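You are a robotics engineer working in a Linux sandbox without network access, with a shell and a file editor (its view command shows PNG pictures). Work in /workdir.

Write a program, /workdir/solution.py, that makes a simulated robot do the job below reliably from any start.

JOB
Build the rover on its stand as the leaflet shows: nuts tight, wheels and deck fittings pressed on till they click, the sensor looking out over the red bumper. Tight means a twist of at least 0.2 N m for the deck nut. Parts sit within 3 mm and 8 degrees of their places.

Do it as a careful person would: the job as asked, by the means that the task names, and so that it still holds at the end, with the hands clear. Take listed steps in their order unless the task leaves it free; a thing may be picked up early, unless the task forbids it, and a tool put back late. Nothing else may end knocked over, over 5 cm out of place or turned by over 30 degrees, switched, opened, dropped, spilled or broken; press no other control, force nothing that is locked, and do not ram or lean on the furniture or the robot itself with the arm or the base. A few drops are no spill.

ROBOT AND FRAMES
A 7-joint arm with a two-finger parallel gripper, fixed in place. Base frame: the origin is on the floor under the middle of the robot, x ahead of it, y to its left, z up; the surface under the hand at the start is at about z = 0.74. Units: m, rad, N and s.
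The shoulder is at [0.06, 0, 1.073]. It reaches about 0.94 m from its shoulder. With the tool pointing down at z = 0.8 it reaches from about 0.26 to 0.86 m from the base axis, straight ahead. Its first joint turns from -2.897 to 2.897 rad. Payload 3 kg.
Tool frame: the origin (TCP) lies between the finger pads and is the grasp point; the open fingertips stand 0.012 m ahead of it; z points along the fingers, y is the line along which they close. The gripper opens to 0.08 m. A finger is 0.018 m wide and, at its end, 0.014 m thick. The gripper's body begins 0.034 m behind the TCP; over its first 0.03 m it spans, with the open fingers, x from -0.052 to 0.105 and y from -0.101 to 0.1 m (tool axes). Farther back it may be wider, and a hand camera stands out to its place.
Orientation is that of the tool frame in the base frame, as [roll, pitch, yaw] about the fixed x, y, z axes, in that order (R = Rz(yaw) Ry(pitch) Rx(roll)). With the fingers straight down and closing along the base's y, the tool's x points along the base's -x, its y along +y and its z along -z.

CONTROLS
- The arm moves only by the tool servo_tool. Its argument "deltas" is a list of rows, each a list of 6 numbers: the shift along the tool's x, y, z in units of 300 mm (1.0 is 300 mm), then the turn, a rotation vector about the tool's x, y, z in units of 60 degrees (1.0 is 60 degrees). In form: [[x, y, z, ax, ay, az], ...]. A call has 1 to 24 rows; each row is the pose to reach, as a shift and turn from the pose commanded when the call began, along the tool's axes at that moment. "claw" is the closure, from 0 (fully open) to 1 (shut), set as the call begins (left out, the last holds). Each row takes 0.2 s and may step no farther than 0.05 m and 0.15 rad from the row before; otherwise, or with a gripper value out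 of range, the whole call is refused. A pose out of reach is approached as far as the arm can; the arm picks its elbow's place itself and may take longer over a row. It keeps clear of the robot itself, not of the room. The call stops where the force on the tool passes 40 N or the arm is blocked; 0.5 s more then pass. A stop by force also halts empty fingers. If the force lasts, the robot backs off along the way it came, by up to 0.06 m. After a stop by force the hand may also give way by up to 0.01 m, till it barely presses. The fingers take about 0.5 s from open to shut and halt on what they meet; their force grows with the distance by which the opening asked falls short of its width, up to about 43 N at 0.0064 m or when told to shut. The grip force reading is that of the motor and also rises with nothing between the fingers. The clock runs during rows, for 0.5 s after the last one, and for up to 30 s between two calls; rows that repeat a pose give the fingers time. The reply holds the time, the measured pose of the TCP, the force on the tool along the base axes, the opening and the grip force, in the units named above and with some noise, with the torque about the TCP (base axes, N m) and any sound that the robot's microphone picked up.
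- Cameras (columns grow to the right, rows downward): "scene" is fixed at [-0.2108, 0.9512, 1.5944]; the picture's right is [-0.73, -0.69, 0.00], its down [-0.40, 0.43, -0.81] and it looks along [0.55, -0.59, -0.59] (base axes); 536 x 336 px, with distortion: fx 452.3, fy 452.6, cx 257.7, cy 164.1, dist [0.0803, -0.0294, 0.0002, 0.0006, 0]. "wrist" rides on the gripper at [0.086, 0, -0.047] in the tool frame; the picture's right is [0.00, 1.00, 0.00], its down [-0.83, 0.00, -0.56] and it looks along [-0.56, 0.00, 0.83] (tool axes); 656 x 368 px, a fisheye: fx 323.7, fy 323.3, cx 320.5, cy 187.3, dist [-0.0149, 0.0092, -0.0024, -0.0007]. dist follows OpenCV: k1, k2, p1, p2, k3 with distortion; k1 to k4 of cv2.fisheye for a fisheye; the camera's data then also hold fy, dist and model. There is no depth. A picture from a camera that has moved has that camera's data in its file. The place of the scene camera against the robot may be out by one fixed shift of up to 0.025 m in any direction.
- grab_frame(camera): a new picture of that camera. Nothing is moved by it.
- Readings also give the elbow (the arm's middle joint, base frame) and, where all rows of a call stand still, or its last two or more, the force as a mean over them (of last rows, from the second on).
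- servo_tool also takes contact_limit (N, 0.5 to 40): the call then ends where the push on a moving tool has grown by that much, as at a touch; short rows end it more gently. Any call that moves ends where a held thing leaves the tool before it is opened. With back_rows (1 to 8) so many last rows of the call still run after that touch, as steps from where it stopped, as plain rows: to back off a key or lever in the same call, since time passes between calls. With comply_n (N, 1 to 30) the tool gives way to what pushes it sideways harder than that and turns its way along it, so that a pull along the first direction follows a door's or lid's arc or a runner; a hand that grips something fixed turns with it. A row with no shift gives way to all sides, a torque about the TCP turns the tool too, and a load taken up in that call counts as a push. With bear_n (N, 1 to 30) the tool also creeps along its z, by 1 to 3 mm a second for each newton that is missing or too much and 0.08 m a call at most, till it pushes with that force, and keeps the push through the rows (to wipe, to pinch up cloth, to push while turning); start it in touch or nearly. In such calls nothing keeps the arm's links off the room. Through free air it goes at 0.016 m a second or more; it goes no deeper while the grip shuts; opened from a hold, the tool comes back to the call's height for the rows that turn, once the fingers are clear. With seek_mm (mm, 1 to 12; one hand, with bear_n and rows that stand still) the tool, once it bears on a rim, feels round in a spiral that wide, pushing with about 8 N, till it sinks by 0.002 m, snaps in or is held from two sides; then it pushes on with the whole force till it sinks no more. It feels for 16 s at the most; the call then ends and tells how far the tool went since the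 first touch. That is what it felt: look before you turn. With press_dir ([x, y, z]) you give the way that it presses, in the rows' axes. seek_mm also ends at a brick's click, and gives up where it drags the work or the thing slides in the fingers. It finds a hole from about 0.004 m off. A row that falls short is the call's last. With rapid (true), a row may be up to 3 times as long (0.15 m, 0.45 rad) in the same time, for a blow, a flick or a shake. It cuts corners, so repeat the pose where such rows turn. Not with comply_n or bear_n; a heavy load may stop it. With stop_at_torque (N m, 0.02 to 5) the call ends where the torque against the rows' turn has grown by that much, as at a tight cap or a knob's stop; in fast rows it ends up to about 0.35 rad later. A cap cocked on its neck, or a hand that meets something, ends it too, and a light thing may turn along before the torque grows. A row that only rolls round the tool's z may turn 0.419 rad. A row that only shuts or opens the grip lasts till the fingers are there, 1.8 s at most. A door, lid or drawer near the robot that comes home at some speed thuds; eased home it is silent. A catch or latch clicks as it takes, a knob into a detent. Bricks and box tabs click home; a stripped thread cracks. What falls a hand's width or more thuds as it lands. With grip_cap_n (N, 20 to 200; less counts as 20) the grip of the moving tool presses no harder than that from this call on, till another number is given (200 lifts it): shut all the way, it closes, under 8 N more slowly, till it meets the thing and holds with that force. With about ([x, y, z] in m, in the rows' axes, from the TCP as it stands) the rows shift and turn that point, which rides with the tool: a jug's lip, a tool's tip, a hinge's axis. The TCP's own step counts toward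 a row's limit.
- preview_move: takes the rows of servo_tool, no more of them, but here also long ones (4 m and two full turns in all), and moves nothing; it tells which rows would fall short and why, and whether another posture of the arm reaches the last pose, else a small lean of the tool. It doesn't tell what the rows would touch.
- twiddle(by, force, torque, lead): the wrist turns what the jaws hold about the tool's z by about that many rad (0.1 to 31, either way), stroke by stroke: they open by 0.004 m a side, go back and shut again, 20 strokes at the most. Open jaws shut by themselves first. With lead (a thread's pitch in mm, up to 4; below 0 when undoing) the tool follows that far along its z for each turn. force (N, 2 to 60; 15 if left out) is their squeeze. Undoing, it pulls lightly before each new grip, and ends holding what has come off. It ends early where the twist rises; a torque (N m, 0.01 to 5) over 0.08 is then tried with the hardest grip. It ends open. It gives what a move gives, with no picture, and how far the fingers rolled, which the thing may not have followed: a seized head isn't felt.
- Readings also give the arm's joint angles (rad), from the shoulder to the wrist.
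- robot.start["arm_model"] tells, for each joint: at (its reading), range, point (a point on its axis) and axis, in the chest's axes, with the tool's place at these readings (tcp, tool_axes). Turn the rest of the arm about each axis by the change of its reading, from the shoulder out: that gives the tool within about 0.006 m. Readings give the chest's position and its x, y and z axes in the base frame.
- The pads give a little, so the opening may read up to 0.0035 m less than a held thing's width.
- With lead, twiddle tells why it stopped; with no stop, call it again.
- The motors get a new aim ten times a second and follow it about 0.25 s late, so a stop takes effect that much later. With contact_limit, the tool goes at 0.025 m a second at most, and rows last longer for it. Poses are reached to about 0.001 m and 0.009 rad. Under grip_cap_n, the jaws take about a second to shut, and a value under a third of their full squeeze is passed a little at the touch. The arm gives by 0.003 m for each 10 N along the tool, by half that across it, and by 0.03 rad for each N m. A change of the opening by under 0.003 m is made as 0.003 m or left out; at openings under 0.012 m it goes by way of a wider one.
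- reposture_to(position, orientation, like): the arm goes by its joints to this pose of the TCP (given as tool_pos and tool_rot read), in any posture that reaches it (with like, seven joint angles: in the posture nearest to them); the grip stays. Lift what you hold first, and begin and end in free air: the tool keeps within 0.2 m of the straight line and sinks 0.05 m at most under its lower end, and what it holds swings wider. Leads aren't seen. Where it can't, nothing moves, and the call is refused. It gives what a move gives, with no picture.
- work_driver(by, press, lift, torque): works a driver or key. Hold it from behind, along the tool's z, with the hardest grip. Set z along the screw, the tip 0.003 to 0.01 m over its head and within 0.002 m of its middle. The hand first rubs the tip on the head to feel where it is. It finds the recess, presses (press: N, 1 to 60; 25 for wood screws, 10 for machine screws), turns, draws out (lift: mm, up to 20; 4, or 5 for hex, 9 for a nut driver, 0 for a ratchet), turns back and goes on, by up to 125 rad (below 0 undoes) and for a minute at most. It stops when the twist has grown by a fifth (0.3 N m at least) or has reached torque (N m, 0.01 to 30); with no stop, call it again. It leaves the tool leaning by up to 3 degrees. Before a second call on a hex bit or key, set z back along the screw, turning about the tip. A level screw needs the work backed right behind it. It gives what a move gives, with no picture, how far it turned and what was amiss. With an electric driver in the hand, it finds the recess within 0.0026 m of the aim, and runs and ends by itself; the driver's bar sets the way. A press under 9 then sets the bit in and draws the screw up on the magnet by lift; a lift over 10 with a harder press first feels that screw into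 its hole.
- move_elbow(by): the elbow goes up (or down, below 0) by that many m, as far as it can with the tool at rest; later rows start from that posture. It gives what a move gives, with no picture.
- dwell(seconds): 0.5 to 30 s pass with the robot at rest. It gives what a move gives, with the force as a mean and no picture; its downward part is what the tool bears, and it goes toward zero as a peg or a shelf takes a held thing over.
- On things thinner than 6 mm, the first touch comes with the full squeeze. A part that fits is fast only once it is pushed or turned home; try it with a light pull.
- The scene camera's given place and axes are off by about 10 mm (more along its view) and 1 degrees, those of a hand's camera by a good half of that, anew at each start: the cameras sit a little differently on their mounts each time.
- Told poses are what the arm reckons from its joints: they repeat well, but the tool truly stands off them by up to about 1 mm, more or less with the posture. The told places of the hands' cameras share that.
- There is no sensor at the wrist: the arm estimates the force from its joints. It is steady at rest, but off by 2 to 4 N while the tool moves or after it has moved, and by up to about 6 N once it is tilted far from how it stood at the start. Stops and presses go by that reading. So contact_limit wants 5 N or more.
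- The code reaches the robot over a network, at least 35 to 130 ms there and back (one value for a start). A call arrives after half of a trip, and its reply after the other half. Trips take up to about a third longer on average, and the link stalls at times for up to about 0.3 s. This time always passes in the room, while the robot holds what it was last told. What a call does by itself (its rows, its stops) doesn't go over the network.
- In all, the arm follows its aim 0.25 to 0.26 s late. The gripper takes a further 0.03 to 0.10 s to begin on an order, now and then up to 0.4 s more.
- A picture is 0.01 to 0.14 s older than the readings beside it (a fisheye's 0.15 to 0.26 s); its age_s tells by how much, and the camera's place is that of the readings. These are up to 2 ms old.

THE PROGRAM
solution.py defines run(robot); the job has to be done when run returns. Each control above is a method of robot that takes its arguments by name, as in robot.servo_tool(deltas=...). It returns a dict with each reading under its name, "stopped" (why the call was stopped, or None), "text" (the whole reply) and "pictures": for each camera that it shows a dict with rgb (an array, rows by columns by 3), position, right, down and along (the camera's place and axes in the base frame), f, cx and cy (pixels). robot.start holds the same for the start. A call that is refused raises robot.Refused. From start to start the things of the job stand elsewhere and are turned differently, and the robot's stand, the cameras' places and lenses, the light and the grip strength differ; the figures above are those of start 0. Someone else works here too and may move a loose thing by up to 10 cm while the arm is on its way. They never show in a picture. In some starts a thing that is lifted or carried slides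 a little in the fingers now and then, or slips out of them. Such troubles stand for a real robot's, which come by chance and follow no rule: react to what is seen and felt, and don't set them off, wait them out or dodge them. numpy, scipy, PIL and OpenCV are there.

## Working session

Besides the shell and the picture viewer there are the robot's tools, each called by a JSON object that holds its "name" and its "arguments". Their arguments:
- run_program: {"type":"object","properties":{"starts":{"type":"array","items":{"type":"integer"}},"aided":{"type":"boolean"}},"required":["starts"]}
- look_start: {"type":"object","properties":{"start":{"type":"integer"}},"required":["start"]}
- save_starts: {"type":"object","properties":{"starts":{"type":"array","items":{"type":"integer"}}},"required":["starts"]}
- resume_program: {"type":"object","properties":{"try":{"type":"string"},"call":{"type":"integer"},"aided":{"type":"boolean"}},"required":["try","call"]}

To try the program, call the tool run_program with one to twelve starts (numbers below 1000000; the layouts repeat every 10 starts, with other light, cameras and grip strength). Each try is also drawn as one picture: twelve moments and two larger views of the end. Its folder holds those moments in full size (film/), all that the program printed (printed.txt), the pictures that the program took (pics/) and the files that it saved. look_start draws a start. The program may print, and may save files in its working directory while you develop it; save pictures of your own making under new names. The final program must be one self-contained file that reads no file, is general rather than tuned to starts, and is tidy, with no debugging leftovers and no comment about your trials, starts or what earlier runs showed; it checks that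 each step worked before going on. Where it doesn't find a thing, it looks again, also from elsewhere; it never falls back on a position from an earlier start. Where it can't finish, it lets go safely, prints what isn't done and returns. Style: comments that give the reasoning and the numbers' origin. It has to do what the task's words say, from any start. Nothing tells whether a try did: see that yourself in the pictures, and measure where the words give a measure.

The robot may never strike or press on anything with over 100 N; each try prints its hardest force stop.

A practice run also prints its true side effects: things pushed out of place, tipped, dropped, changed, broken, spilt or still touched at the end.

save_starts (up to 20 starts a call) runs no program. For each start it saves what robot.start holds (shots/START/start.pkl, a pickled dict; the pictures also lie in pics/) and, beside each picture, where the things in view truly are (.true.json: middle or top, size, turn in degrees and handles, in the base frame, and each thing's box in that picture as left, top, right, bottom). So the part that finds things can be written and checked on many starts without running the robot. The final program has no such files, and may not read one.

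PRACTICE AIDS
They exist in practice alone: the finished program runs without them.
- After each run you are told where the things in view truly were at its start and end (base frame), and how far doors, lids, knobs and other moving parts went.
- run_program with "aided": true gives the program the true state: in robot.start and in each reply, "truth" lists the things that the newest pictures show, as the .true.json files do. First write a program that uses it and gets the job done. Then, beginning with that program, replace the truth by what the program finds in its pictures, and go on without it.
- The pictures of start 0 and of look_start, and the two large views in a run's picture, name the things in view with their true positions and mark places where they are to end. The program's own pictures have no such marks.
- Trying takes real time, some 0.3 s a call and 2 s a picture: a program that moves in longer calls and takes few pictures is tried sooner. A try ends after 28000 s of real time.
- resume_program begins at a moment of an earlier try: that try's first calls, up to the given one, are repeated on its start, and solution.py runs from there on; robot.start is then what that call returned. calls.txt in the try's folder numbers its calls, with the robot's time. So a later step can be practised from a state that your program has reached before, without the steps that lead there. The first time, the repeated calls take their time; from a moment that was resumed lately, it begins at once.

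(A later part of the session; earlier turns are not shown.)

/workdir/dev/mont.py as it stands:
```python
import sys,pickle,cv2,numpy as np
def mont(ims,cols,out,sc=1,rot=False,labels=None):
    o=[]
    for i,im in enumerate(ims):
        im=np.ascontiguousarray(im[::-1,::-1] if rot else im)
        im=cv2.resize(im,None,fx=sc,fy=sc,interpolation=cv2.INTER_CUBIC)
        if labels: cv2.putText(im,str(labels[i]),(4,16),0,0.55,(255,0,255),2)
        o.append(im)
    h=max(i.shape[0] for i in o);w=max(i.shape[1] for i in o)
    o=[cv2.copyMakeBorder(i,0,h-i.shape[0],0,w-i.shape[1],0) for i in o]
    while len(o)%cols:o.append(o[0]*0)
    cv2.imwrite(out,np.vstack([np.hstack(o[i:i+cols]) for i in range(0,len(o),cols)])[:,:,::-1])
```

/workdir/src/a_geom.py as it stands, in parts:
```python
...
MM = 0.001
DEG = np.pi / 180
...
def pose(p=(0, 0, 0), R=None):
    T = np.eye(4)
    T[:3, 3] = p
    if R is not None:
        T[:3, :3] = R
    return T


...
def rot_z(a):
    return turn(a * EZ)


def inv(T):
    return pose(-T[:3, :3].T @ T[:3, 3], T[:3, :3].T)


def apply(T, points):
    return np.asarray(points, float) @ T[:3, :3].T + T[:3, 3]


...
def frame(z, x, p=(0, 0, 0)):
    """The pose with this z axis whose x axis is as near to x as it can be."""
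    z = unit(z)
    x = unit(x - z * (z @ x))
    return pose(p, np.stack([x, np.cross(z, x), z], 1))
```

{"name": "run_program", "arguments": {"starts": [0,1,12,23,4,5,6,7,38,29], "aided": true}}

```text
start 0: the program ran to its end; ended at 110 s after 74 calls; force stops 0; side effects: none; picture: runs/007_start0/film.png
truly, at the start (base frame, m): power pack middle [0.572, 0.292, 0.749], turned -106.0 degrees; drive motor middle [0.453, 0.334, 0.751], turned 4.0 degrees; drive motor middle [0.331, 0.385, 0.751], turned 172.0 degrees; drive motor middle [0.312, 0.313, 0.751], turned 19.0 degrees; drive motor middle [0.537, 0.397, 0.751], turned 173.0 degrees; rover deck middle [0.481, -0.001, 0.75], turned -89.0 degrees; spacer middle [0.448, 0.245, 0.751], turned -12.0 degrees; spacer middle [0.448, 0.537, 0.751], turned -49.0 degrees; rover wheel middle [0.524, 0.487, 0.773], turned 30.0 degrees; rover wheel middle [0.434, -0.176, 0.773], turned 8.0 degrees; rover wheel middle [0.61, 0.537, 0.773], turned 30.0 degrees; rover wheel middle [0.533, -0.163, 0.773], turned 8.0 degrees; deck nut middle [0.549, -0.097, 0.747], turned -8.0 degrees; beacon light middle [0.29, 0.238, 0.748], turned 14.0 degrees; deck nut middle [0.451, -0.256, 0.747], turned -37.0 degrees; beacon light middle [0.456, -0.106, 0.748], turned -161.0 degrees
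truly, at the end (base frame, m): power pack middle [0.572, 0.292, 0.749], turned -106.0 degrees; drive motor middle [0.453, 0.334, 0.751], turned 4.0 degrees; drive motor middle [0.331, 0.385, 0.751], turned 172.0 degrees; drive motor middle [0.312, 0.313, 0.751], turned 19.0 degrees; drive motor middle [0.537, 0.397, 0.751], turned 173.0 degrees; rover deck middle [0.481, -0.001, 0.75], turned -89.0 degrees; spacer middle [0.448, 0.245, 0.751], turned -12.0 degrees; spacer middle [0.448, 0.537, 0.751], turned -49.0 degrees; rover wheel middle [0.524, 0.487, 0.773], turned 30.0 degrees; rover wheel middle [0.434, -0.176, 0.773], turned 8.0 degrees; rover wheel middle [0.61, 0.537, 0.773], turned 30.0 degrees; rover wheel middle [0.533, -0.163, 0.773], turned 8.0 degrees; deck nut middle [0.549, -0.097, 0.747], turned -8.0 degrees; beacon light middle [0.29, 0.238, 0.748], turned 14.0 degrees; deck nut middle [0.451, -0.256, 0.747], turned -37.0 degrees; beacon light middle [0.456, -0.106, 0.748], turned -161.0 degrees
271.80239939689636

start 1: the program ran to its end; ended at 109 s after 74 calls; force stops 0; side effects: none; picture: runs/007_start1/film.png
truly, at the start (base frame, m): power pack middle [0.582, 0.344, 0.749], turned -161.0 degrees; drive motor middle [0.557, 0.225, 0.751], turned 40.0 degrees; drive motor middle [0.314, 0.163, 0.751], turned -130.0 degrees; drive motor middle [0.439, 0.157, 0.751], turned 31.0 degrees; drive motor middle [0.473, 0.314, 0.751], turned -135.0 degrees; rover deck middle [0.795, -0.036, 0.75], turned -49.0 degrees; spacer middle [0.625, 0.254, 0.751], turned -176.0 degrees; spacer middle [0.497, 0.44, 0.751], turned 172.0 degrees; rover wheel middle [0.317, 0.282, 0.773], turned 60.0 degrees; rover wheel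 middle [0.834, -0.151, 0.773], turned 50.0 degrees; rover wheel middle [0.366, 0.368, 0.773], turned 60.0 degrees; rover wheel middle [0.898, -0.075, 0.773], turned 50.0 degrees; deck nut middle [0.723, 0.088, 0.747], turned -68.0 degrees; beacon light middle [0.575, -0.076, 0.748], turned 98.0 degrees; deck nut middle [0.647, 0.014, 0.747], turned 143.0 degrees; beacon light middle [0.556, -0.023, 0.748], turned -130.0 degrees
truly, at the end (base frame, m): power pack middle [0.582, 0.344, 0.749], turned -161.0 degrees; drive motor middle [0.557, 0.225, 0.751], turned 40.0 degrees; drive motor middle [0.314, 0.163, 0.751], turned -130.0 degrees; drive motor middle [0.439, 0.157, 0.751], turned 31.0 degrees; drive motor middle [0.473, 0.314, 0.751], turned -135.0 degrees; rover deck middle [0.795, -0.036, 0.75], turned -49.0 degrees; spacer middle [0.625, 0.254, 0.751], turned -176.0 degrees; spacer middle [0.497, 0.44, 0.751], turned 172.0 degrees; rover wheel middle [0.317, 0.282, 0.773], turned 60.0 degrees; rover wheel middle [0.834, -0.151, 0.773], turned 50.0 degrees; rover wheel middle [0.366, 0.368, 0.773], turned 60.0 degrees; rover wheel middle [0.898, -0.075, 0.773], turned 50.0 degrees; deck nut middle [0.723, 0.088, 0.747], turned -68.0 degrees; beacon light middle [0.575, -0.076, 0.748], turned 98.0 degrees; deck nut middle [0.647, 0.014, 0.747], turned 143.0 degrees; beacon light middle [0.556, -0.023, 0.748], turned -130.0 degrees
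271.46598768234253

start 12: the program ran to its end; ended at 110 s after 74 calls; force stops 0; side effects: none; picture: runs/007_start12/film.png
truly, at the start (base frame, m): power pack middle [0.13, 0.767, 0.749], turned -38.0 degrees; drive motor middle [0.263, 0.573, 0.751], turned 67.0 degrees; drive motor middle [0.142, 0.53, 0.751], turned -139.0 degrees; drive motor middle [0.231, 0.338, 0.751], turned 8.0 degrees; drive motor middle [0.191, 0.452, 0.751], turned -120.0 degrees; rover deck middle [0.455, 0.351, 0.75], turned -51.0 degrees; spacer middle [0.352, 0.61, 0.751], turned 51.0 degrees; rover wheel middle [-0.009, 0.636, 0.773], turned 32.0 degrees; rover wheel middle [0.501, 0.211, 0.773], turned 19.0 degrees; rover wheel middle [0.076, 0.688, 0.773], turned 32.0 degrees; rover wheel middle [0.596, 0.244, 0.773], turned 19.0 degrees; deck nut middle [0.743, 0.354, 0.747], turned -77.0 degrees; beacon light middle [0.447, 0.49, 0.748], turned 56.0 degrees; deck nut middle [0.322, 0.169, 0.747], turned -85.0 degrees; beacon light middle [0.477, 0.115, 0.748], turned -139.0 degrees; control unit middle [0.339, 0.255, 0.751], turned -36.0 degrees
truly, at the end (base frame, m): power pack middle [0.13, 0.767, 0.749], turned -38.0 degrees; drive motor middle [0.263, 0.573, 0.751], turned 67.0 degrees; drive motor middle [0.142, 0.53, 0.751], turned -139.0 degrees; drive motor middle [0.231, 0.338, 0.751], turned 8.0 degrees; drive motor middle [0.191, 0.452, 0.751], turned -120.0 degrees; rover deck middle [0.455, 0.351, 0.75], turned -51.0 degrees; spacer middle [0.352, 0.61, 0.751], turned 51.0 degrees; spacer middle [0.058, 0.515, 0.751], turned 60.0 degrees; rover wheel middle [-0.009, 0.636, 0.773], turned 32.0 degrees; rover wheel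 middle [0.501, 0.211, 0.773], turned 19.0 degrees; rover wheel middle [0.076, 0.688, 0.773], turned 32.0 degrees; rover wheel middle [0.596, 0.244, 0.773], turned 19.0 degrees; deck nut middle [0.743, 0.354, 0.747], turned -77.0 degrees; beacon light middle [0.447, 0.49, 0.748], turned 56.0 degrees; deck nut middle [0.322, 0.169, 0.747], turned -85.0 degrees; beacon light middle [0.477, 0.115, 0.748], turned -139.0 degrees
280.541939496994

start 23: the program ran to its end; ended at 114 s after 74 calls; force stops 0; side effects: none; picture: runs/007_start23/film.png
truly, at the start (base frame, m): power pack middle [0.401, 0.656, 0.749], turned 73.0 degrees; drive motor middle [0.305, 0.609, 0.751], turned 45.0 degrees; drive motor middle [0.218, 0.603, 0.751], turned -149.0 degrees; drive motor middle [0.33, 0.545, 0.751], turned 42.0 degrees; drive motor middle [0.276, 0.699, 0.751], turned -154.0 degrees; rover deck middle [0.473, 0.332, 0.75], turned -139.0 degrees; spacer middle [0.467, 0.744, 0.751], turned 75.0 degrees; spacer middle [0.488, 0.608, 0.751], turned 13.0 degrees; rover wheel middle [0.119, 0.714, 0.773], turned 69.0 degrees; rover wheel middle [0.657, 0.264, 0.773], turned 52.0 degrees; rover wheel middle [0.154, 0.808, 0.773], turned 69.0 degrees; rover wheel middle [0.718, 0.343, 0.773], turned 52.0 degrees; deck nut middle [0.67, 0.476, 0.747], turned -112.0 degrees; beacon light middle [0.214, 0.529, 0.748], turned -124.0 degrees; deck nut middle [0.261, 0.482, 0.747], turned -157.0 degrees; beacon light middle [0.55, 0.219, 0.748], turned 172.0 degrees
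truly, at the end (base frame, m): power pack middle [0.401, 0.656, 0.749], turned 73.0 degrees; drive motor middle [0.305, 0.609, 0.751], turned 45.0 degrees; drive motor middle [0.218, 0.603, 0.751], turned -149.0 degrees; drive motor middle [0.33, 0.545, 0.751], turned 42.0 degrees; drive motor middle [0.276, 0.699, 0.751], turned -154.0 degrees; rover deck middle [0.473, 0.332, 0.75], turned -139.0 degrees; spacer middle [0.467, 0.744, 0.751], turned 75.0 degrees; spacer middle [0.488, 0.608, 0.751], turned 13.0 degrees; rover wheel middle [0.119, 0.714, 0.773], turned 69.0 degrees; rover wheel middle [0.657, 0.264, 0.773], turned 52.0 degrees; rover wheel middle [0.154, 0.808, 0.773], turned 69.0 degrees; rover wheel middle [0.718, 0.343, 0.773], turned 52.0 degrees; deck nut middle [0.67, 0.476, 0.747], turned -112.0 degrees; beacon light middle [0.214, 0.529, 0.748], turned -124.0 degrees; deck nut middle [0.261, 0.482, 0.747], turned -157.0 degrees; beacon light middle [0.55, 0.219, 0.748], turned 172.0 degrees
262.70745158195496

start 4: the program ran to its end; ended at 109 s after 74 calls; force stops 0; side effects: none; picture: runs/007_start4/film.png
truly, at the start (base frame, m): power pack middle [0.277, 0.768, 0.749], turned -45.0 degrees; drive motor middle [0.365, 0.562, 0.751], turned 66.0 degrees; drive motor middle [0.172, 0.579, 0.751], turned -160.0 degrees; drive motor middle [0.283, 0.382, 0.751], turned 20.0 degrees; drive motor middle [0.257, 0.525, 0.751], turned -110.0 degrees; rover deck middle [0.546, 0.367, 0.75], turned -44.0 degrees; spacer middle [0.307, 0.457, 0.751], turned -35.0 degrees; spacer middle [0.244, 0.628, 0.751], turned -83.0 degrees; rover wheel middle [0.036, 0.666, 0.773], turned 18.0 degrees; rover wheel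 middle [0.649, 0.274, 0.773], turned 40.0 degrees; rover wheel middle [0.131, 0.697, 0.773], turned 18.0 degrees; rover wheel middle [0.726, 0.338, 0.773], turned 40.0 degrees; deck nut middle [0.216, 0.417, 0.747], turned -79.0 degrees; beacon light middle [0.525, 0.11, 0.748], turned -18.0 degrees; deck nut middle [0.483, 0.169, 0.747], turned -129.0 degrees; beacon light middle [0.581, 0.105, 0.748], turned -115.0 degrees
truly, at the end (base frame, m): power pack middle [0.277, 0.768, 0.749], turned -45.0 degrees; drive motor middle [0.365, 0.562, 0.751], turned 66.0 degrees; drive motor middle [0.172, 0.579, 0.751], turned -160.0 degrees; drive motor middle [0.283, 0.382, 0.751], turned 20.0 degrees; drive motor middle [0.257, 0.525, 0.751], turned -110.0 degrees; spacer middle [0.307, 0.457, 0.751], turned -35.0 degrees; spacer middle [0.244, 0.628, 0.751], turned -83.0 degrees; rover wheel middle [0.036, 0.666, 0.773], turned 18.0 degrees; rover wheel middle [0.649, 0.274, 0.773], turned 40.0 degrees; rover wheel middle [0.131, 0.697, 0.773], turned 18.0 degrees; rover wheel middle [0.726, 0.338, 0.773], turned 40.0 degrees; deck nut middle [0.216, 0.417, 0.747], turned -79.0 degrees; wheel cradle middle [0.084, 0.681, 0.745], turned -72.0 degrees; light packet middle [-0.035, 0.94, 0.749], turned 35.0 degrees; green kit mailer right inner wall middle [-0.175, 0.943, 0.741], turned to 0.0 degrees (shut 90.0, open 0.0); green kit mailer right wall top middle [-0.199, 0.967, 0.741], turned to 0.0 degrees (shut 90.0, open 0.0)
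truly, parts that move: green kit mailer right inner wall turns from 90 (shut) to 0 (open) degrees: 0 at the start, 0 to 0 on the way, 0 at the end; green kit mailer right wall top turns from 90 (shut) to 0 (open) degrees: 0 at the start, 0 to 0 on the way, 0 at the end
280.6251127719879

start 5: the program ran to its end; ended at 118 s after 74 calls; force stops 0; side effects: none; picture: runs/007_start5/film.png
truly, at the start (base frame, m): power pack middle [0.096, 0.677, 0.749], turned -34.0 degrees; drive motor middle [0.231, 0.622, 0.751], turned 37.0 degrees; drive motor middle [0.047, 0.612, 0.751], turned -134.0 degrees; drive motor middle [0.2, 0.521, 0.751], turned 46.0 degrees; drive motor middle [0.248, 0.751, 0.751], turned -160.0 degrees; rover deck middle [0.461, 0.4, 0.75], turned -53.0 degrees; spacer middle [0.156, 0.787, 0.751], turned 47.0 degrees; spacer middle [0.272, 0.546, 0.751], turned 69.0 degrees; rover wheel middle [0.016, 0.733, 0.773], turned 63.0 degrees; rover wheel middle [0.546, 0.287, 0.773], turned 16.0 degrees; rover wheel middle [0.061, 0.822, 0.773], turned 63.0 degrees; rover wheel middle [0.642, 0.315, 0.773], turned 16.0 degrees; deck nut middle [0.58, 0.52, 0.747], turned -23.0 degrees; beacon light middle [0.466, 0.131, 0.748], turned -61.0 degrees; deck nut middle [0.651, 0.209, 0.747], turned 18.0 degrees; beacon light middle [0.386, 0.632, 0.748], turned -171.0 degrees
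truly, at the end (base frame, m): power pack middle [0.096, 0.677, 0.749], turned -34.0 degrees; drive motor middle [0.231, 0.622, 0.751], turned 37.0 degrees; drive motor middle [0.047, 0.612, 0.751], turned -134.0 degrees; drive motor middle [0.2, 0.521, 0.751], turned 46.0 degrees; drive motor middle [0.248, 0.751, 0.751], turned -160.0 degrees; rover deck middle [0.461, 0.4, 0.75], turned -53.0 degrees; spacer middle [0.156, 0.787, 0.751], turned 47.0 degrees; spacer middle [0.272, 0.546, 0.751], turned 69.0 degrees; rover wheel middle [0.016, 0.733, 0.773], turned 63.0 degrees; rover wheel middle [0.546, 0.287, 0.773], turned 16.0 degrees; rover wheel middle [0.061, 0.822, 0.773], turned 63.0 degrees; rover wheel middle [0.642, 0.315, 0.773], turned 16.0 degrees; deck nut middle [0.58, 0.52, 0.747], turned -23.0 degrees; beacon light middle [0.466, 0.131, 0.748], turned -61.0 degrees; deck nut middle [0.651, 0.209, 0.747], turned 18.0 degrees; beacon light middle [0.386, 0.632, 0.748], turned -171.0 degrees
266.131374835968

start 6: the program ran to its end; ended at 116 s after 74 calls; force stops 0; side effects: none; picture: runs/007_start6/film.png
truly, at the start (base frame, m): power pack middle [0.002, 0.695, 0.749], turned 105.0 degrees; drive motor middle [0.385, 0.57, 0.751], turned 34.0 degrees; drive motor middle [0.121, 0.495, 0.751], turned -136.0 degrees; drive motor middle [0.214, 0.497, 0.751], turned 61.0 degrees; drive motor middle [0.298, 0.464, 0.751], turned -100.0 degrees; rover deck middle [0.482, 0.368, 0.75], turned -46.0 degrees; spacer middle [0.268, 0.391, 0.751], turned -168.0 degrees; spacer middle [0.227, 0.85, 0.751], turned 121.0 degrees; rover wheel middle [0.106, 0.607, 0.773], turned 57.0 degrees; rover wheel middle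 [0.567, 0.204, 0.773], turned 42.0 degrees; rover wheel middle [0.16, 0.691, 0.773], turned 57.0 degrees; rover wheel middle [0.641, 0.271, 0.773], turned 42.0 degrees; deck nut middle [0.344, 0.283, 0.747], turned 127.0 degrees; beacon light middle [0.463, 0.588, 0.748], turned -44.0 degrees; deck nut middle [0.416, 0.238, 0.747], turned -170.0 degrees; beacon light middle [0.514, 0.083, 0.748], turned 3.0 degrees
truly, at the end (base frame, m): power pack middle [0.002, 0.695, 0.749], turned 105.0 degrees; drive motor middle [0.385, 0.57, 0.751], turned 34.0 degrees; drive motor middle [0.121, 0.495, 0.751], turned -136.0 degrees; drive motor middle [0.214, 0.497, 0.751], turned 61.0 degrees; drive motor middle [0.298, 0.464, 0.751], turned -100.0 degrees; rover deck middle [0.482, 0.368, 0.75], turned -46.0 degrees; spacer middle [0.268, 0.391, 0.751], turned -168.0 degrees; spacer middle [0.227, 0.85, 0.751], turned 121.0 degrees; rover wheel middle [0.106, 0.607, 0.773], turned 57.0 degrees; rover wheel middle [0.567, 0.204, 0.773], turned 42.0 degrees; rover wheel middle [0.16, 0.691, 0.773], turned 57.0 degrees; rover wheel middle [0.641, 0.271, 0.773], turned 42.0 degrees; beacon light middle [0.463, 0.588, 0.748], turned -44.0 degrees; control unit middle [0.748, 0.439, 0.751], turned 123.0 degrees; distance sensor middle [0.65, 0.149, 0.751], turned 0.0 degrees; wheel cradle middle [0.133, 0.649, 0.745], turned -33.0 degrees
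271.43321466445923

start 7: the program ran to its end; ended at 109 s after 70 calls; force stops 0; side effects: none; picture: runs/007_start7/film.png
truly, at the start (base frame, m): power pack middle [0.427, 0.706, 0.749], turned -118.0 degrees; drive motor middle [0.377, 0.629, 0.751], turned 31.0 degrees; drive motor middle [0.219, 0.686, 0.751], turned -139.0 degrees; drive motor middle [0.3, 0.557, 0.751], turned 40.0 degrees; drive motor middle [0.327, 0.726, 0.751], turned -124.0 degrees; rover deck middle [0.594, 0.443, 0.75], turned -52.0 degrees; spacer middle [0.114, 0.769, 0.751], turned 41.0 degrees; spacer middle [0.21, 0.561, 0.751], turned -122.0 degrees; rover wheel middle [0.259, 0.768, 0.773], turned 50.0 degrees; rover wheel middle [0.655, 0.233, 0.773], turned 62.0 degrees; rover wheel middle [0.323, 0.845, 0.773], turned 50.0 degrees; rover wheel middle [0.702, 0.321, 0.773], turned 62.0 degrees; deck nut middle [0.697, 0.12, 0.747], turned -17.0 degrees; beacon light middle [0.893, 0.284, 0.748], turned 25.0 degrees; deck nut middle [0.362, 0.455, 0.747], turned 65.0 degrees; beacon light middle [0.465, 0.335, 0.748], turned 70.0 degrees
truly, at the end (base frame, m): power pack middle [0.427, 0.706, 0.749], turned -118.0 degrees; drive motor middle [0.377, 0.629, 0.751], turned 31.0 degrees; drive motor middle [0.219, 0.686, 0.751], turned -139.0 degrees; drive motor middle [0.3, 0.557, 0.751], turned 40.0 degrees; drive motor middle [0.327, 0.726, 0.751], turned -124.0 degrees; rover deck middle [0.594, 0.443, 0.75], turned -52.0 degrees; spacer middle [0.114, 0.769, 0.751], turned 41.0 degrees; spacer middle [0.21, 0.561, 0.751], turned -122.0 degrees; rover wheel middle [0.259, 0.768, 0.773], turned 50.0 degrees; rover wheel middle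 [0.655, 0.233, 0.773], turned 62.0 degrees; rover wheel middle [0.323, 0.845, 0.773], turned 50.0 degrees; rover wheel middle [0.702, 0.321, 0.773], turned 62.0 degrees; deck nut middle [0.697, 0.12, 0.747], turned -17.0 degrees; beacon light middle [0.893, 0.284, 0.748], turned 25.0 degrees; deck nut middle [0.362, 0.455, 0.747], turned 65.0 degrees; beacon light middle [0.465, 0.335, 0.748], turned 70.0 degrees
none beacon light
none rover wheel
251.52606534957886

start 38: the program ran to its end; ended at 112 s after 74 calls; force stops 0; side effects: none; picture: runs/007_start38/film.png
truly, at the start (base frame, m): power pack middle [0.441, 0.665, 0.749], turned 124.0 degrees; drive motor middle [0.375, 0.698, 0.751], turned 54.0 degrees; drive motor middle [0.193, 0.602, 0.751], turned -170.0 degrees; drive motor middle [0.28, 0.527, 0.751], turned 55.0 degrees; drive motor middle [0.268, 0.696, 0.751], turned -168.0 degrees; rover deck middle [0.489, 0.43, 0.75], turned -56.0 degrees; spacer middle [0.106, 0.611, 0.751], turned -47.0 degrees; rover wheel middle [0.048, 0.7, 0.773], turned 26.0 degrees; rover wheel middle [0.569, 0.264, 0.773], turned 77.0 degrees; rover wheel middle [0.138, 0.744, 0.773], turned 26.0 degrees; rover wheel middle [0.592, 0.361, 0.773], turned 77.0 degrees; deck nut middle [0.746, 0.304, 0.747], turned 37.0 degrees; beacon light middle [0.479, 0.242, 0.748], turned 170.0 degrees; deck nut middle [0.54, 0.13, 0.747], turned -53.0 degrees; beacon light middle [0.638, 0.226, 0.748], turned 122.0 degrees; control unit middle [0.369, 0.328, 0.751], turned -139.0 degrees
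truly, at the end (base frame, m): power pack middle [0.441, 0.665, 0.749], turned 124.0 degrees; drive motor middle [0.375, 0.698, 0.751], turned 54.0 degrees; drive motor middle [0.193, 0.602, 0.751], turned -170.0 degrees; drive motor middle [0.28, 0.527, 0.751], turned 55.0 degrees; drive motor middle [0.268, 0.696, 0.751], turned -168.0 degrees; rover deck middle [0.489, 0.43, 0.75], turned -56.0 degrees; spacer middle [0.468, 0.621, 0.751], turned -112.0 degrees; spacer middle [0.106, 0.611, 0.751], turned -47.0 degrees; rover wheel middle [0.048, 0.7, 0.773], turned 26.0 degrees; rover wheel middle [0.569, 0.264, 0.773], turned 77.0 degrees; rover wheel middle [0.138, 0.744, 0.773], turned 26.0 degrees; rover wheel middle [0.592, 0.361, 0.773], turned 77.0 degrees; deck nut middle [0.746, 0.304, 0.747], turned 37.0 degrees; beacon light middle [0.479, 0.242, 0.748], turned 170.0 degrees; deck nut middle [0.54, 0.13, 0.747], turned -53.0 degrees; beacon light middle [0.638, 0.226, 0.748], turned 122.0 degrees
273.5942907333374

start 29: the program ran to its end; ended at 114 s after 74 calls; force stops 0; side effects: none; picture: runs/007_start29/film.png
truly, at the start (base frame, m): power pack middle [0.519, 0.601, 0.749], turned -147.0 degrees; drive motor middle [0.393, 0.535, 0.751], turned 38.0 degrees; drive motor middle [0.24, 0.58, 0.751], turned -123.0 degrees; drive motor middle [0.291, 0.53, 0.751], turned 26.0 degrees; drive motor middle [0.34, 0.659, 0.751], turned -151.0 degrees; rover deck middle [0.666, 0.36, 0.75], turned 44.0 degrees; spacer middle [0.378, 0.385, 0.751], turned 111.0 degrees; spacer middle [0.244, 0.476, 0.751], turned 176.0 degrees; rover wheel middle [0.268, 0.691, 0.773], turned 58.0 degrees; rover wheel middle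 [0.592, 0.127, 0.773], turned 60.0 degrees; rover wheel middle [0.321, 0.776, 0.773], turned 58.0 degrees; rover wheel middle [0.642, 0.214, 0.773], turned 60.0 degrees; deck nut middle [0.676, 0.1, 0.747], turned 123.0 degrees; beacon light middle [0.752, 0.242, 0.748], turned 171.0 degrees; deck nut middle [0.614, 0.55, 0.747], turned 143.0 degrees; beacon light middle [0.781, 0.205, 0.748], turned -38.0 degrees
truly, at the end (base frame, m): power pack middle [0.519, 0.601, 0.749], turned -147.0 degrees; drive motor middle [0.393, 0.535, 0.751], turned 38.0 degrees; drive motor middle [0.24, 0.58, 0.751], turned -123.0 degrees; drive motor middle [0.291, 0.53, 0.751], turned 26.0 degrees; drive motor middle [0.34, 0.659, 0.751], turned -151.0 degrees; rover deck middle [0.666, 0.36, 0.75], turned 44.0 degrees; spacer middle [0.378, 0.385, 0.751], turned 111.0 degrees; spacer middle [0.244, 0.476, 0.751], turned 176.0 degrees; rover wheel middle [0.268, 0.691, 0.773], turned 58.0 degrees; rover wheel middle [0.592, 0.127, 0.773], turned 60.0 degrees; rover wheel middle [0.321, 0.776, 0.773], turned 58.0 degrees; rover wheel middle [0.642, 0.214, 0.773], turned 60.0 degrees; deck nut middle [0.676, 0.1, 0.747], turned 123.0 degrees; beacon light middle [0.752, 0.242, 0.748], turned 171.0 degrees; deck nut middle [0.614, 0.55, 0.747], turned 143.0 degrees; beacon light middle [0.781, 0.205, 0.748], turned -38.0 degrees
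273.7548050880432
```

```bash
cd /workdir; ls -l --time-style=full-iso runs/*/log.pkl | cut -c24-; df -h . | tail -1
```

```text
t 24103265 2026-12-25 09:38:15.769838265 +0000 runs/003_start0/log.pkl
t  4530487 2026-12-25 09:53:53.261838265 +0000 runs/005_start0/log.pkl
t 27024963 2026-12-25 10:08:57.109838265 +0000 runs/007_start0/log.pkl
t 27025072 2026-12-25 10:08:56.837838265 +0000 runs/007_start1/log.pkl
t 27025293 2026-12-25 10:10:56.181838265 +0000 runs/007_start12/log.pkl
t 27025079 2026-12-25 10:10:26.681838265 +0000 runs/007_start23/log.pkl
t 27024794 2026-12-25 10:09:08.321838265 +0000 runs/007_start29/log.pkl
t 27025602 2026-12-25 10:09:10.209838265 +0000 runs/007_start38/log.pkl
t 27024821 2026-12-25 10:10:56.789838265 +0000 runs/007_start4/log.pkl
t 27024999 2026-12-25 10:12:13.193838265 +0000 runs/007_start5/log.pkl
t 27024710 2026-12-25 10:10:47.065838265 +0000 runs/007_start6/log.pkl
t 25564088 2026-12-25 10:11:43.137838265 +0000 runs/007_start7/log.pkl
/dev/vda        252G  1.9G   80G   3% /
```

```bash
cd /workdir; cat > dev/truth.py <<'EOF'
import pickle,json,glob
out={}
for d in sorted(glob.glob('runs/007_start*')):
    s=int(d.split('start')[1]); L=pickle.load(open(d+'/log.pkl','rb')); T={}
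    for l in L:
        for t in l[1]['truth']: T[(t['name'],str(t.get('centre')))]=t
    out[s]=list(T.values())
json.dump(out,open('dev/truth.json','w'))
seen={}
for s,T in out.items():
    for t in T:
        if t['name'] not in('power pack','drive motor','spacer','rover wheel','deck nut','beacon light','rover deck') and 'mailer' not in t['name']:
            seen.setdefault(t['name'],[]).append((s,t))
for n,v in seen.items():
    print(n,len(v),v[0][1])
    if len(v)>1 and any(k in n for k in['sensor','chassis','stand','leaf','control']): print('   ',[(s,t.get('centre'),t.get('yaw'),t.get('tilt')) for s,t in v])
EOF
python3 dev/truth.py
```

```text
control unit 4 {'name': 'control unit', 'centre': [0.339, 0.255, 0.751], 'size': [0.056, 0.044, 0.022], 'yaw': -36.0, 'tilt': 0, 'foot_top_z': [0.74, 0.762]}
    [(12, [0.339, 0.255, 0.751], -36.0, 0), (23, [0.683, 0.174, 0.751], 50.0, 0), (38, [0.369, 0.328, 0.751], -139.0, 0), (7, [0.394, 0.392, 0.751], -149.0, 0)]
distance sensor 2 {'name': 'distance sensor', 'centre': [0.402, 0.193, 0.751], 'size': [0.046, 0.022, 0.046], 'yaw': -123.0, 'tilt': 86, 'foot_top_z': [0.738, 0.763]}
    [(12, [0.402, 0.193, 0.751], -123.0, 86), (38, [0.768, 0.406, 0.751], -70.0, 86)]
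wheel cradle 2 {'name': 'wheel cradle', 'centre': [0.549, 0.228, 0.745], 'size': [0.04, 0.17, 0.01], 'yaw': -71.0, 'tilt': 0, 'foot_top_z': [0.74, 0.75]}
rover chassis 2 {'name': 'rover chassis', 'centre': [0.336, 0.449, 0.812], 'size': [0.106, 0.168, 0.044], 'yaw': -45.0, 'tilt': 0, 'foot_top_z': [0.79, 0.834]}
    [(12, [0.336, 0.449, 0.812], -45.0, 0), (38, [0.407, 0.52, 0.812], -45.0, 0)]
```

```bash
cd /workdir; cat > dev/ds.py <<'EOF'
import pickle,json,numpy as np
STARTS=[0,1,12,23,4,5,6,7,38,29]
def load(s): return pickle.load(open(f'runs/007_start{s}/log.pkl','rb'))
TRUTH={int(k):v for k,v in json.load(open('dev/truth.json')).items()}
EOF
python3 -c "
import sys; sys.path.insert(0,'dev')
from mont import *; from ds import *
rows=[]
D={s:load(s) for s in STARTS}
def get(name,n,w=55): 
    o=[]
    for k in range(n):
        for s in STARTS:
            v=[l[1]['pictures']['wrist']['rgb'][187-w:187+w,320-w:320+w] for l in D[s] if l[0]==name]
            o.append(v[min(k,len(v)-1)])
    return o
mont(get('spacer',2,40)+get('deck nut',2,40)+get('beacon light',2,40),10,'v/a.png',2.4,True)
mont(get('sensor',2,70)+get('ctl',1,70)+get('power pack',1,70)+get('drive motor',2,70)+get('rover wheel',4,70),10,'v/b.png',1.4,True)
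"
```

```text
(no output)
```

View /workdir/v/a.png

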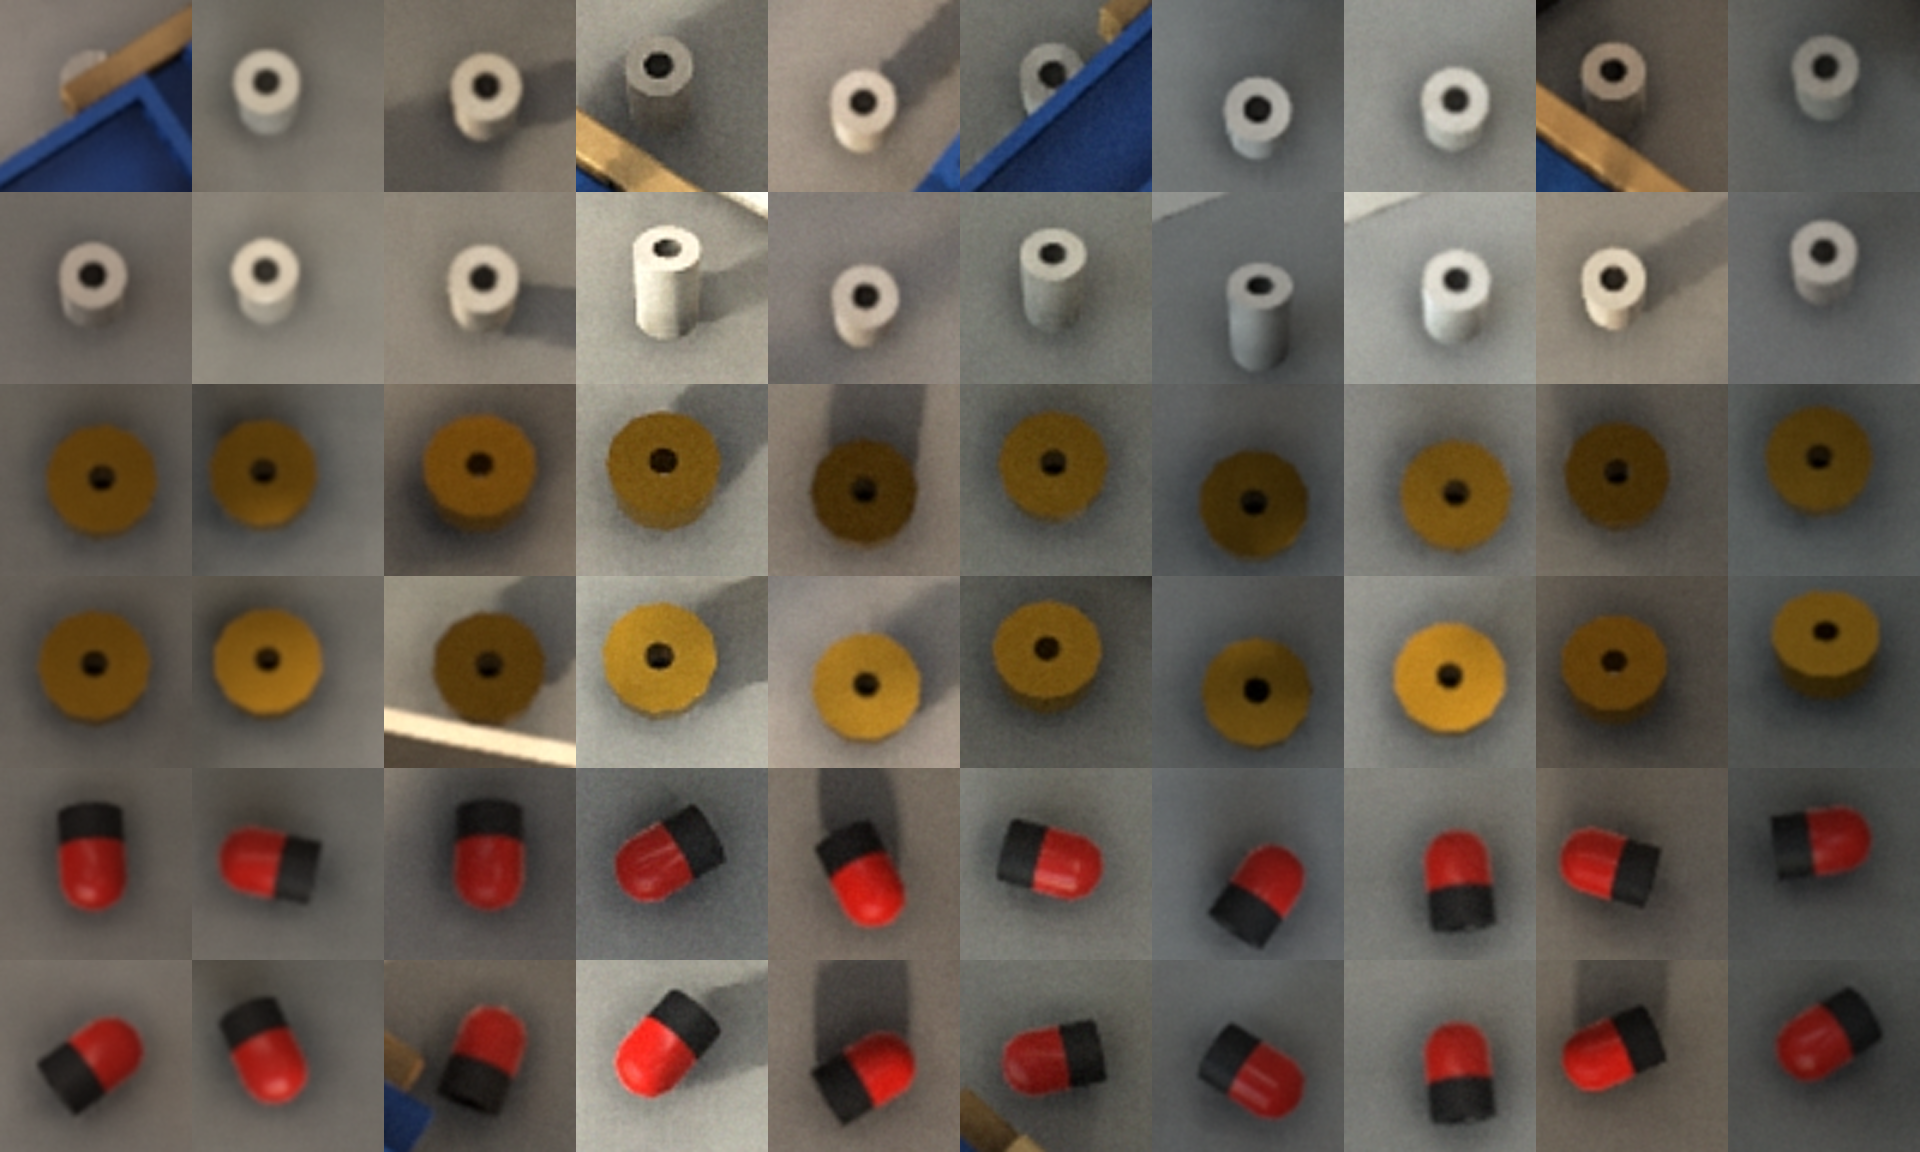

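View /workdir/v/b.png

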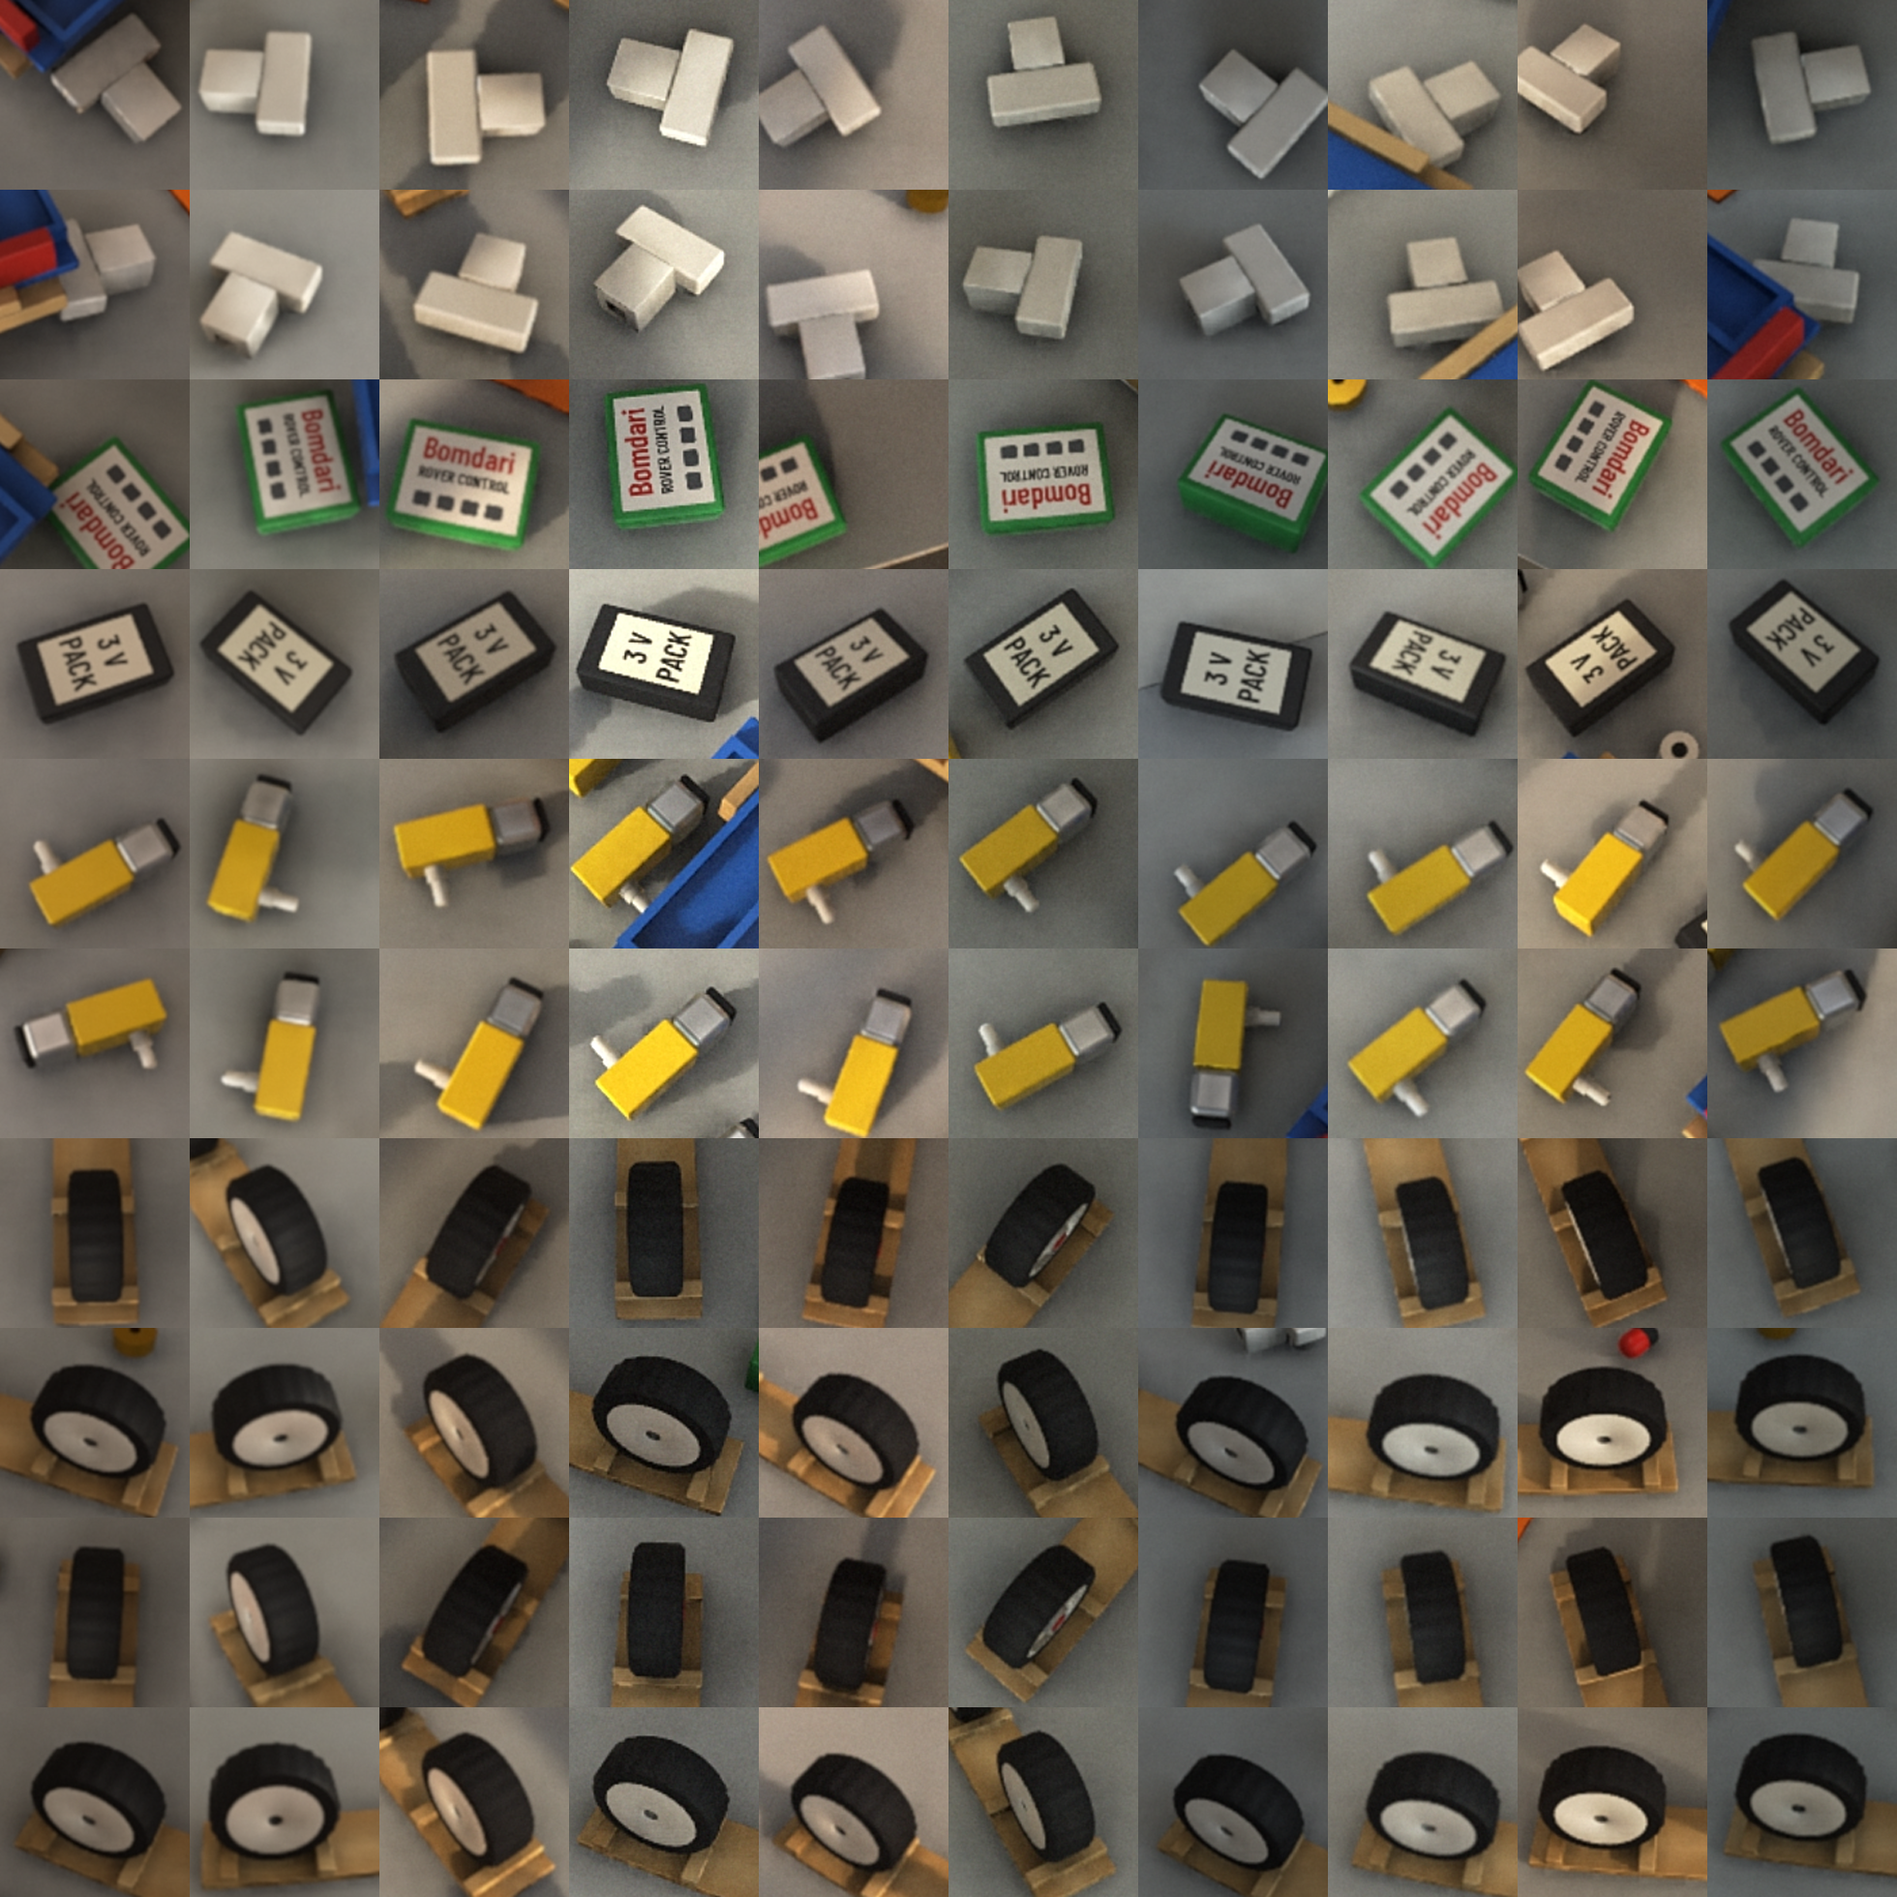

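```bash
cd /workdir; cat > dev/rect.py <<'EOF'
import sys; sys.path.insert(0,'dev')
exec(open('src/a_geom.py').read())
from ds import *; from mont import mont
def proj(c,P,E=np.eye(4)):
    C=frame(c['along'],c['right'],c['position'])@E
    q=apply(inv(C),P); r=np.hypot(q[...,0],q[...,1]); t=np.arctan2(r,q[...,2]); k=c['dist']
    t=t*(1+k[0]*t**2+k[1]*t**4+k[2]*t**6+k[3]*t**8)
    return np.stack([c['cx']+c['f']*t*q[...,0]/r,c['cy']+c['fy']*t*q[...,1]/r],-1)
def rect(c,T,w,h,sc=5,E=np.eye(4),gain=1.0):
    x,y=np.meshgrid(np.arange(-w*sc,w*sc)/sc,-np.arange(-h*sc,h*sc)/sc)
    uv=proj(c,apply(T,np.stack([x,y,0*x],-1)*MM),E).astype(np.float32)
    im=np.clip(cv2.remap(c['rgb'],uv[...,0],uv[...,1],cv2.INTER_CUBIC)*gain,0,255).astype(np.uint8)
    for gx in range(-w//10*10,w,10):
        for gy in range(-h//10*10,h,10): cv2.circle(im,((gx+w)*sc,(h-gy)*sc),2 if gx%50 or gy%50 else 4,(0,255,0),-1)
    return im
if __name__=='__main__':
    L=load(12); ch=[l[1]['pictures']['wrist'] for l in L if l[0]=='chassis']; dk=[l[1]['pictures']['wrist'] for l in L if l[0]=='rover deck']
    T=pose([0.336,0.449,0.799])@rot_z(-135*DEG)
    mont([rect(ch[0],T,110,68,gain=1.5),rect(dk[0],pose([0.455,0.351,0.743])@rot_z(-141*DEG),110,60,gain=1.3)],1,'v/a.png')
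    mont([c['rgb'][:,100:540] for c in ch],3,'v/b.png',1.4,True)
EOF
python3 dev/rect.py
```

```text
(no output)
```

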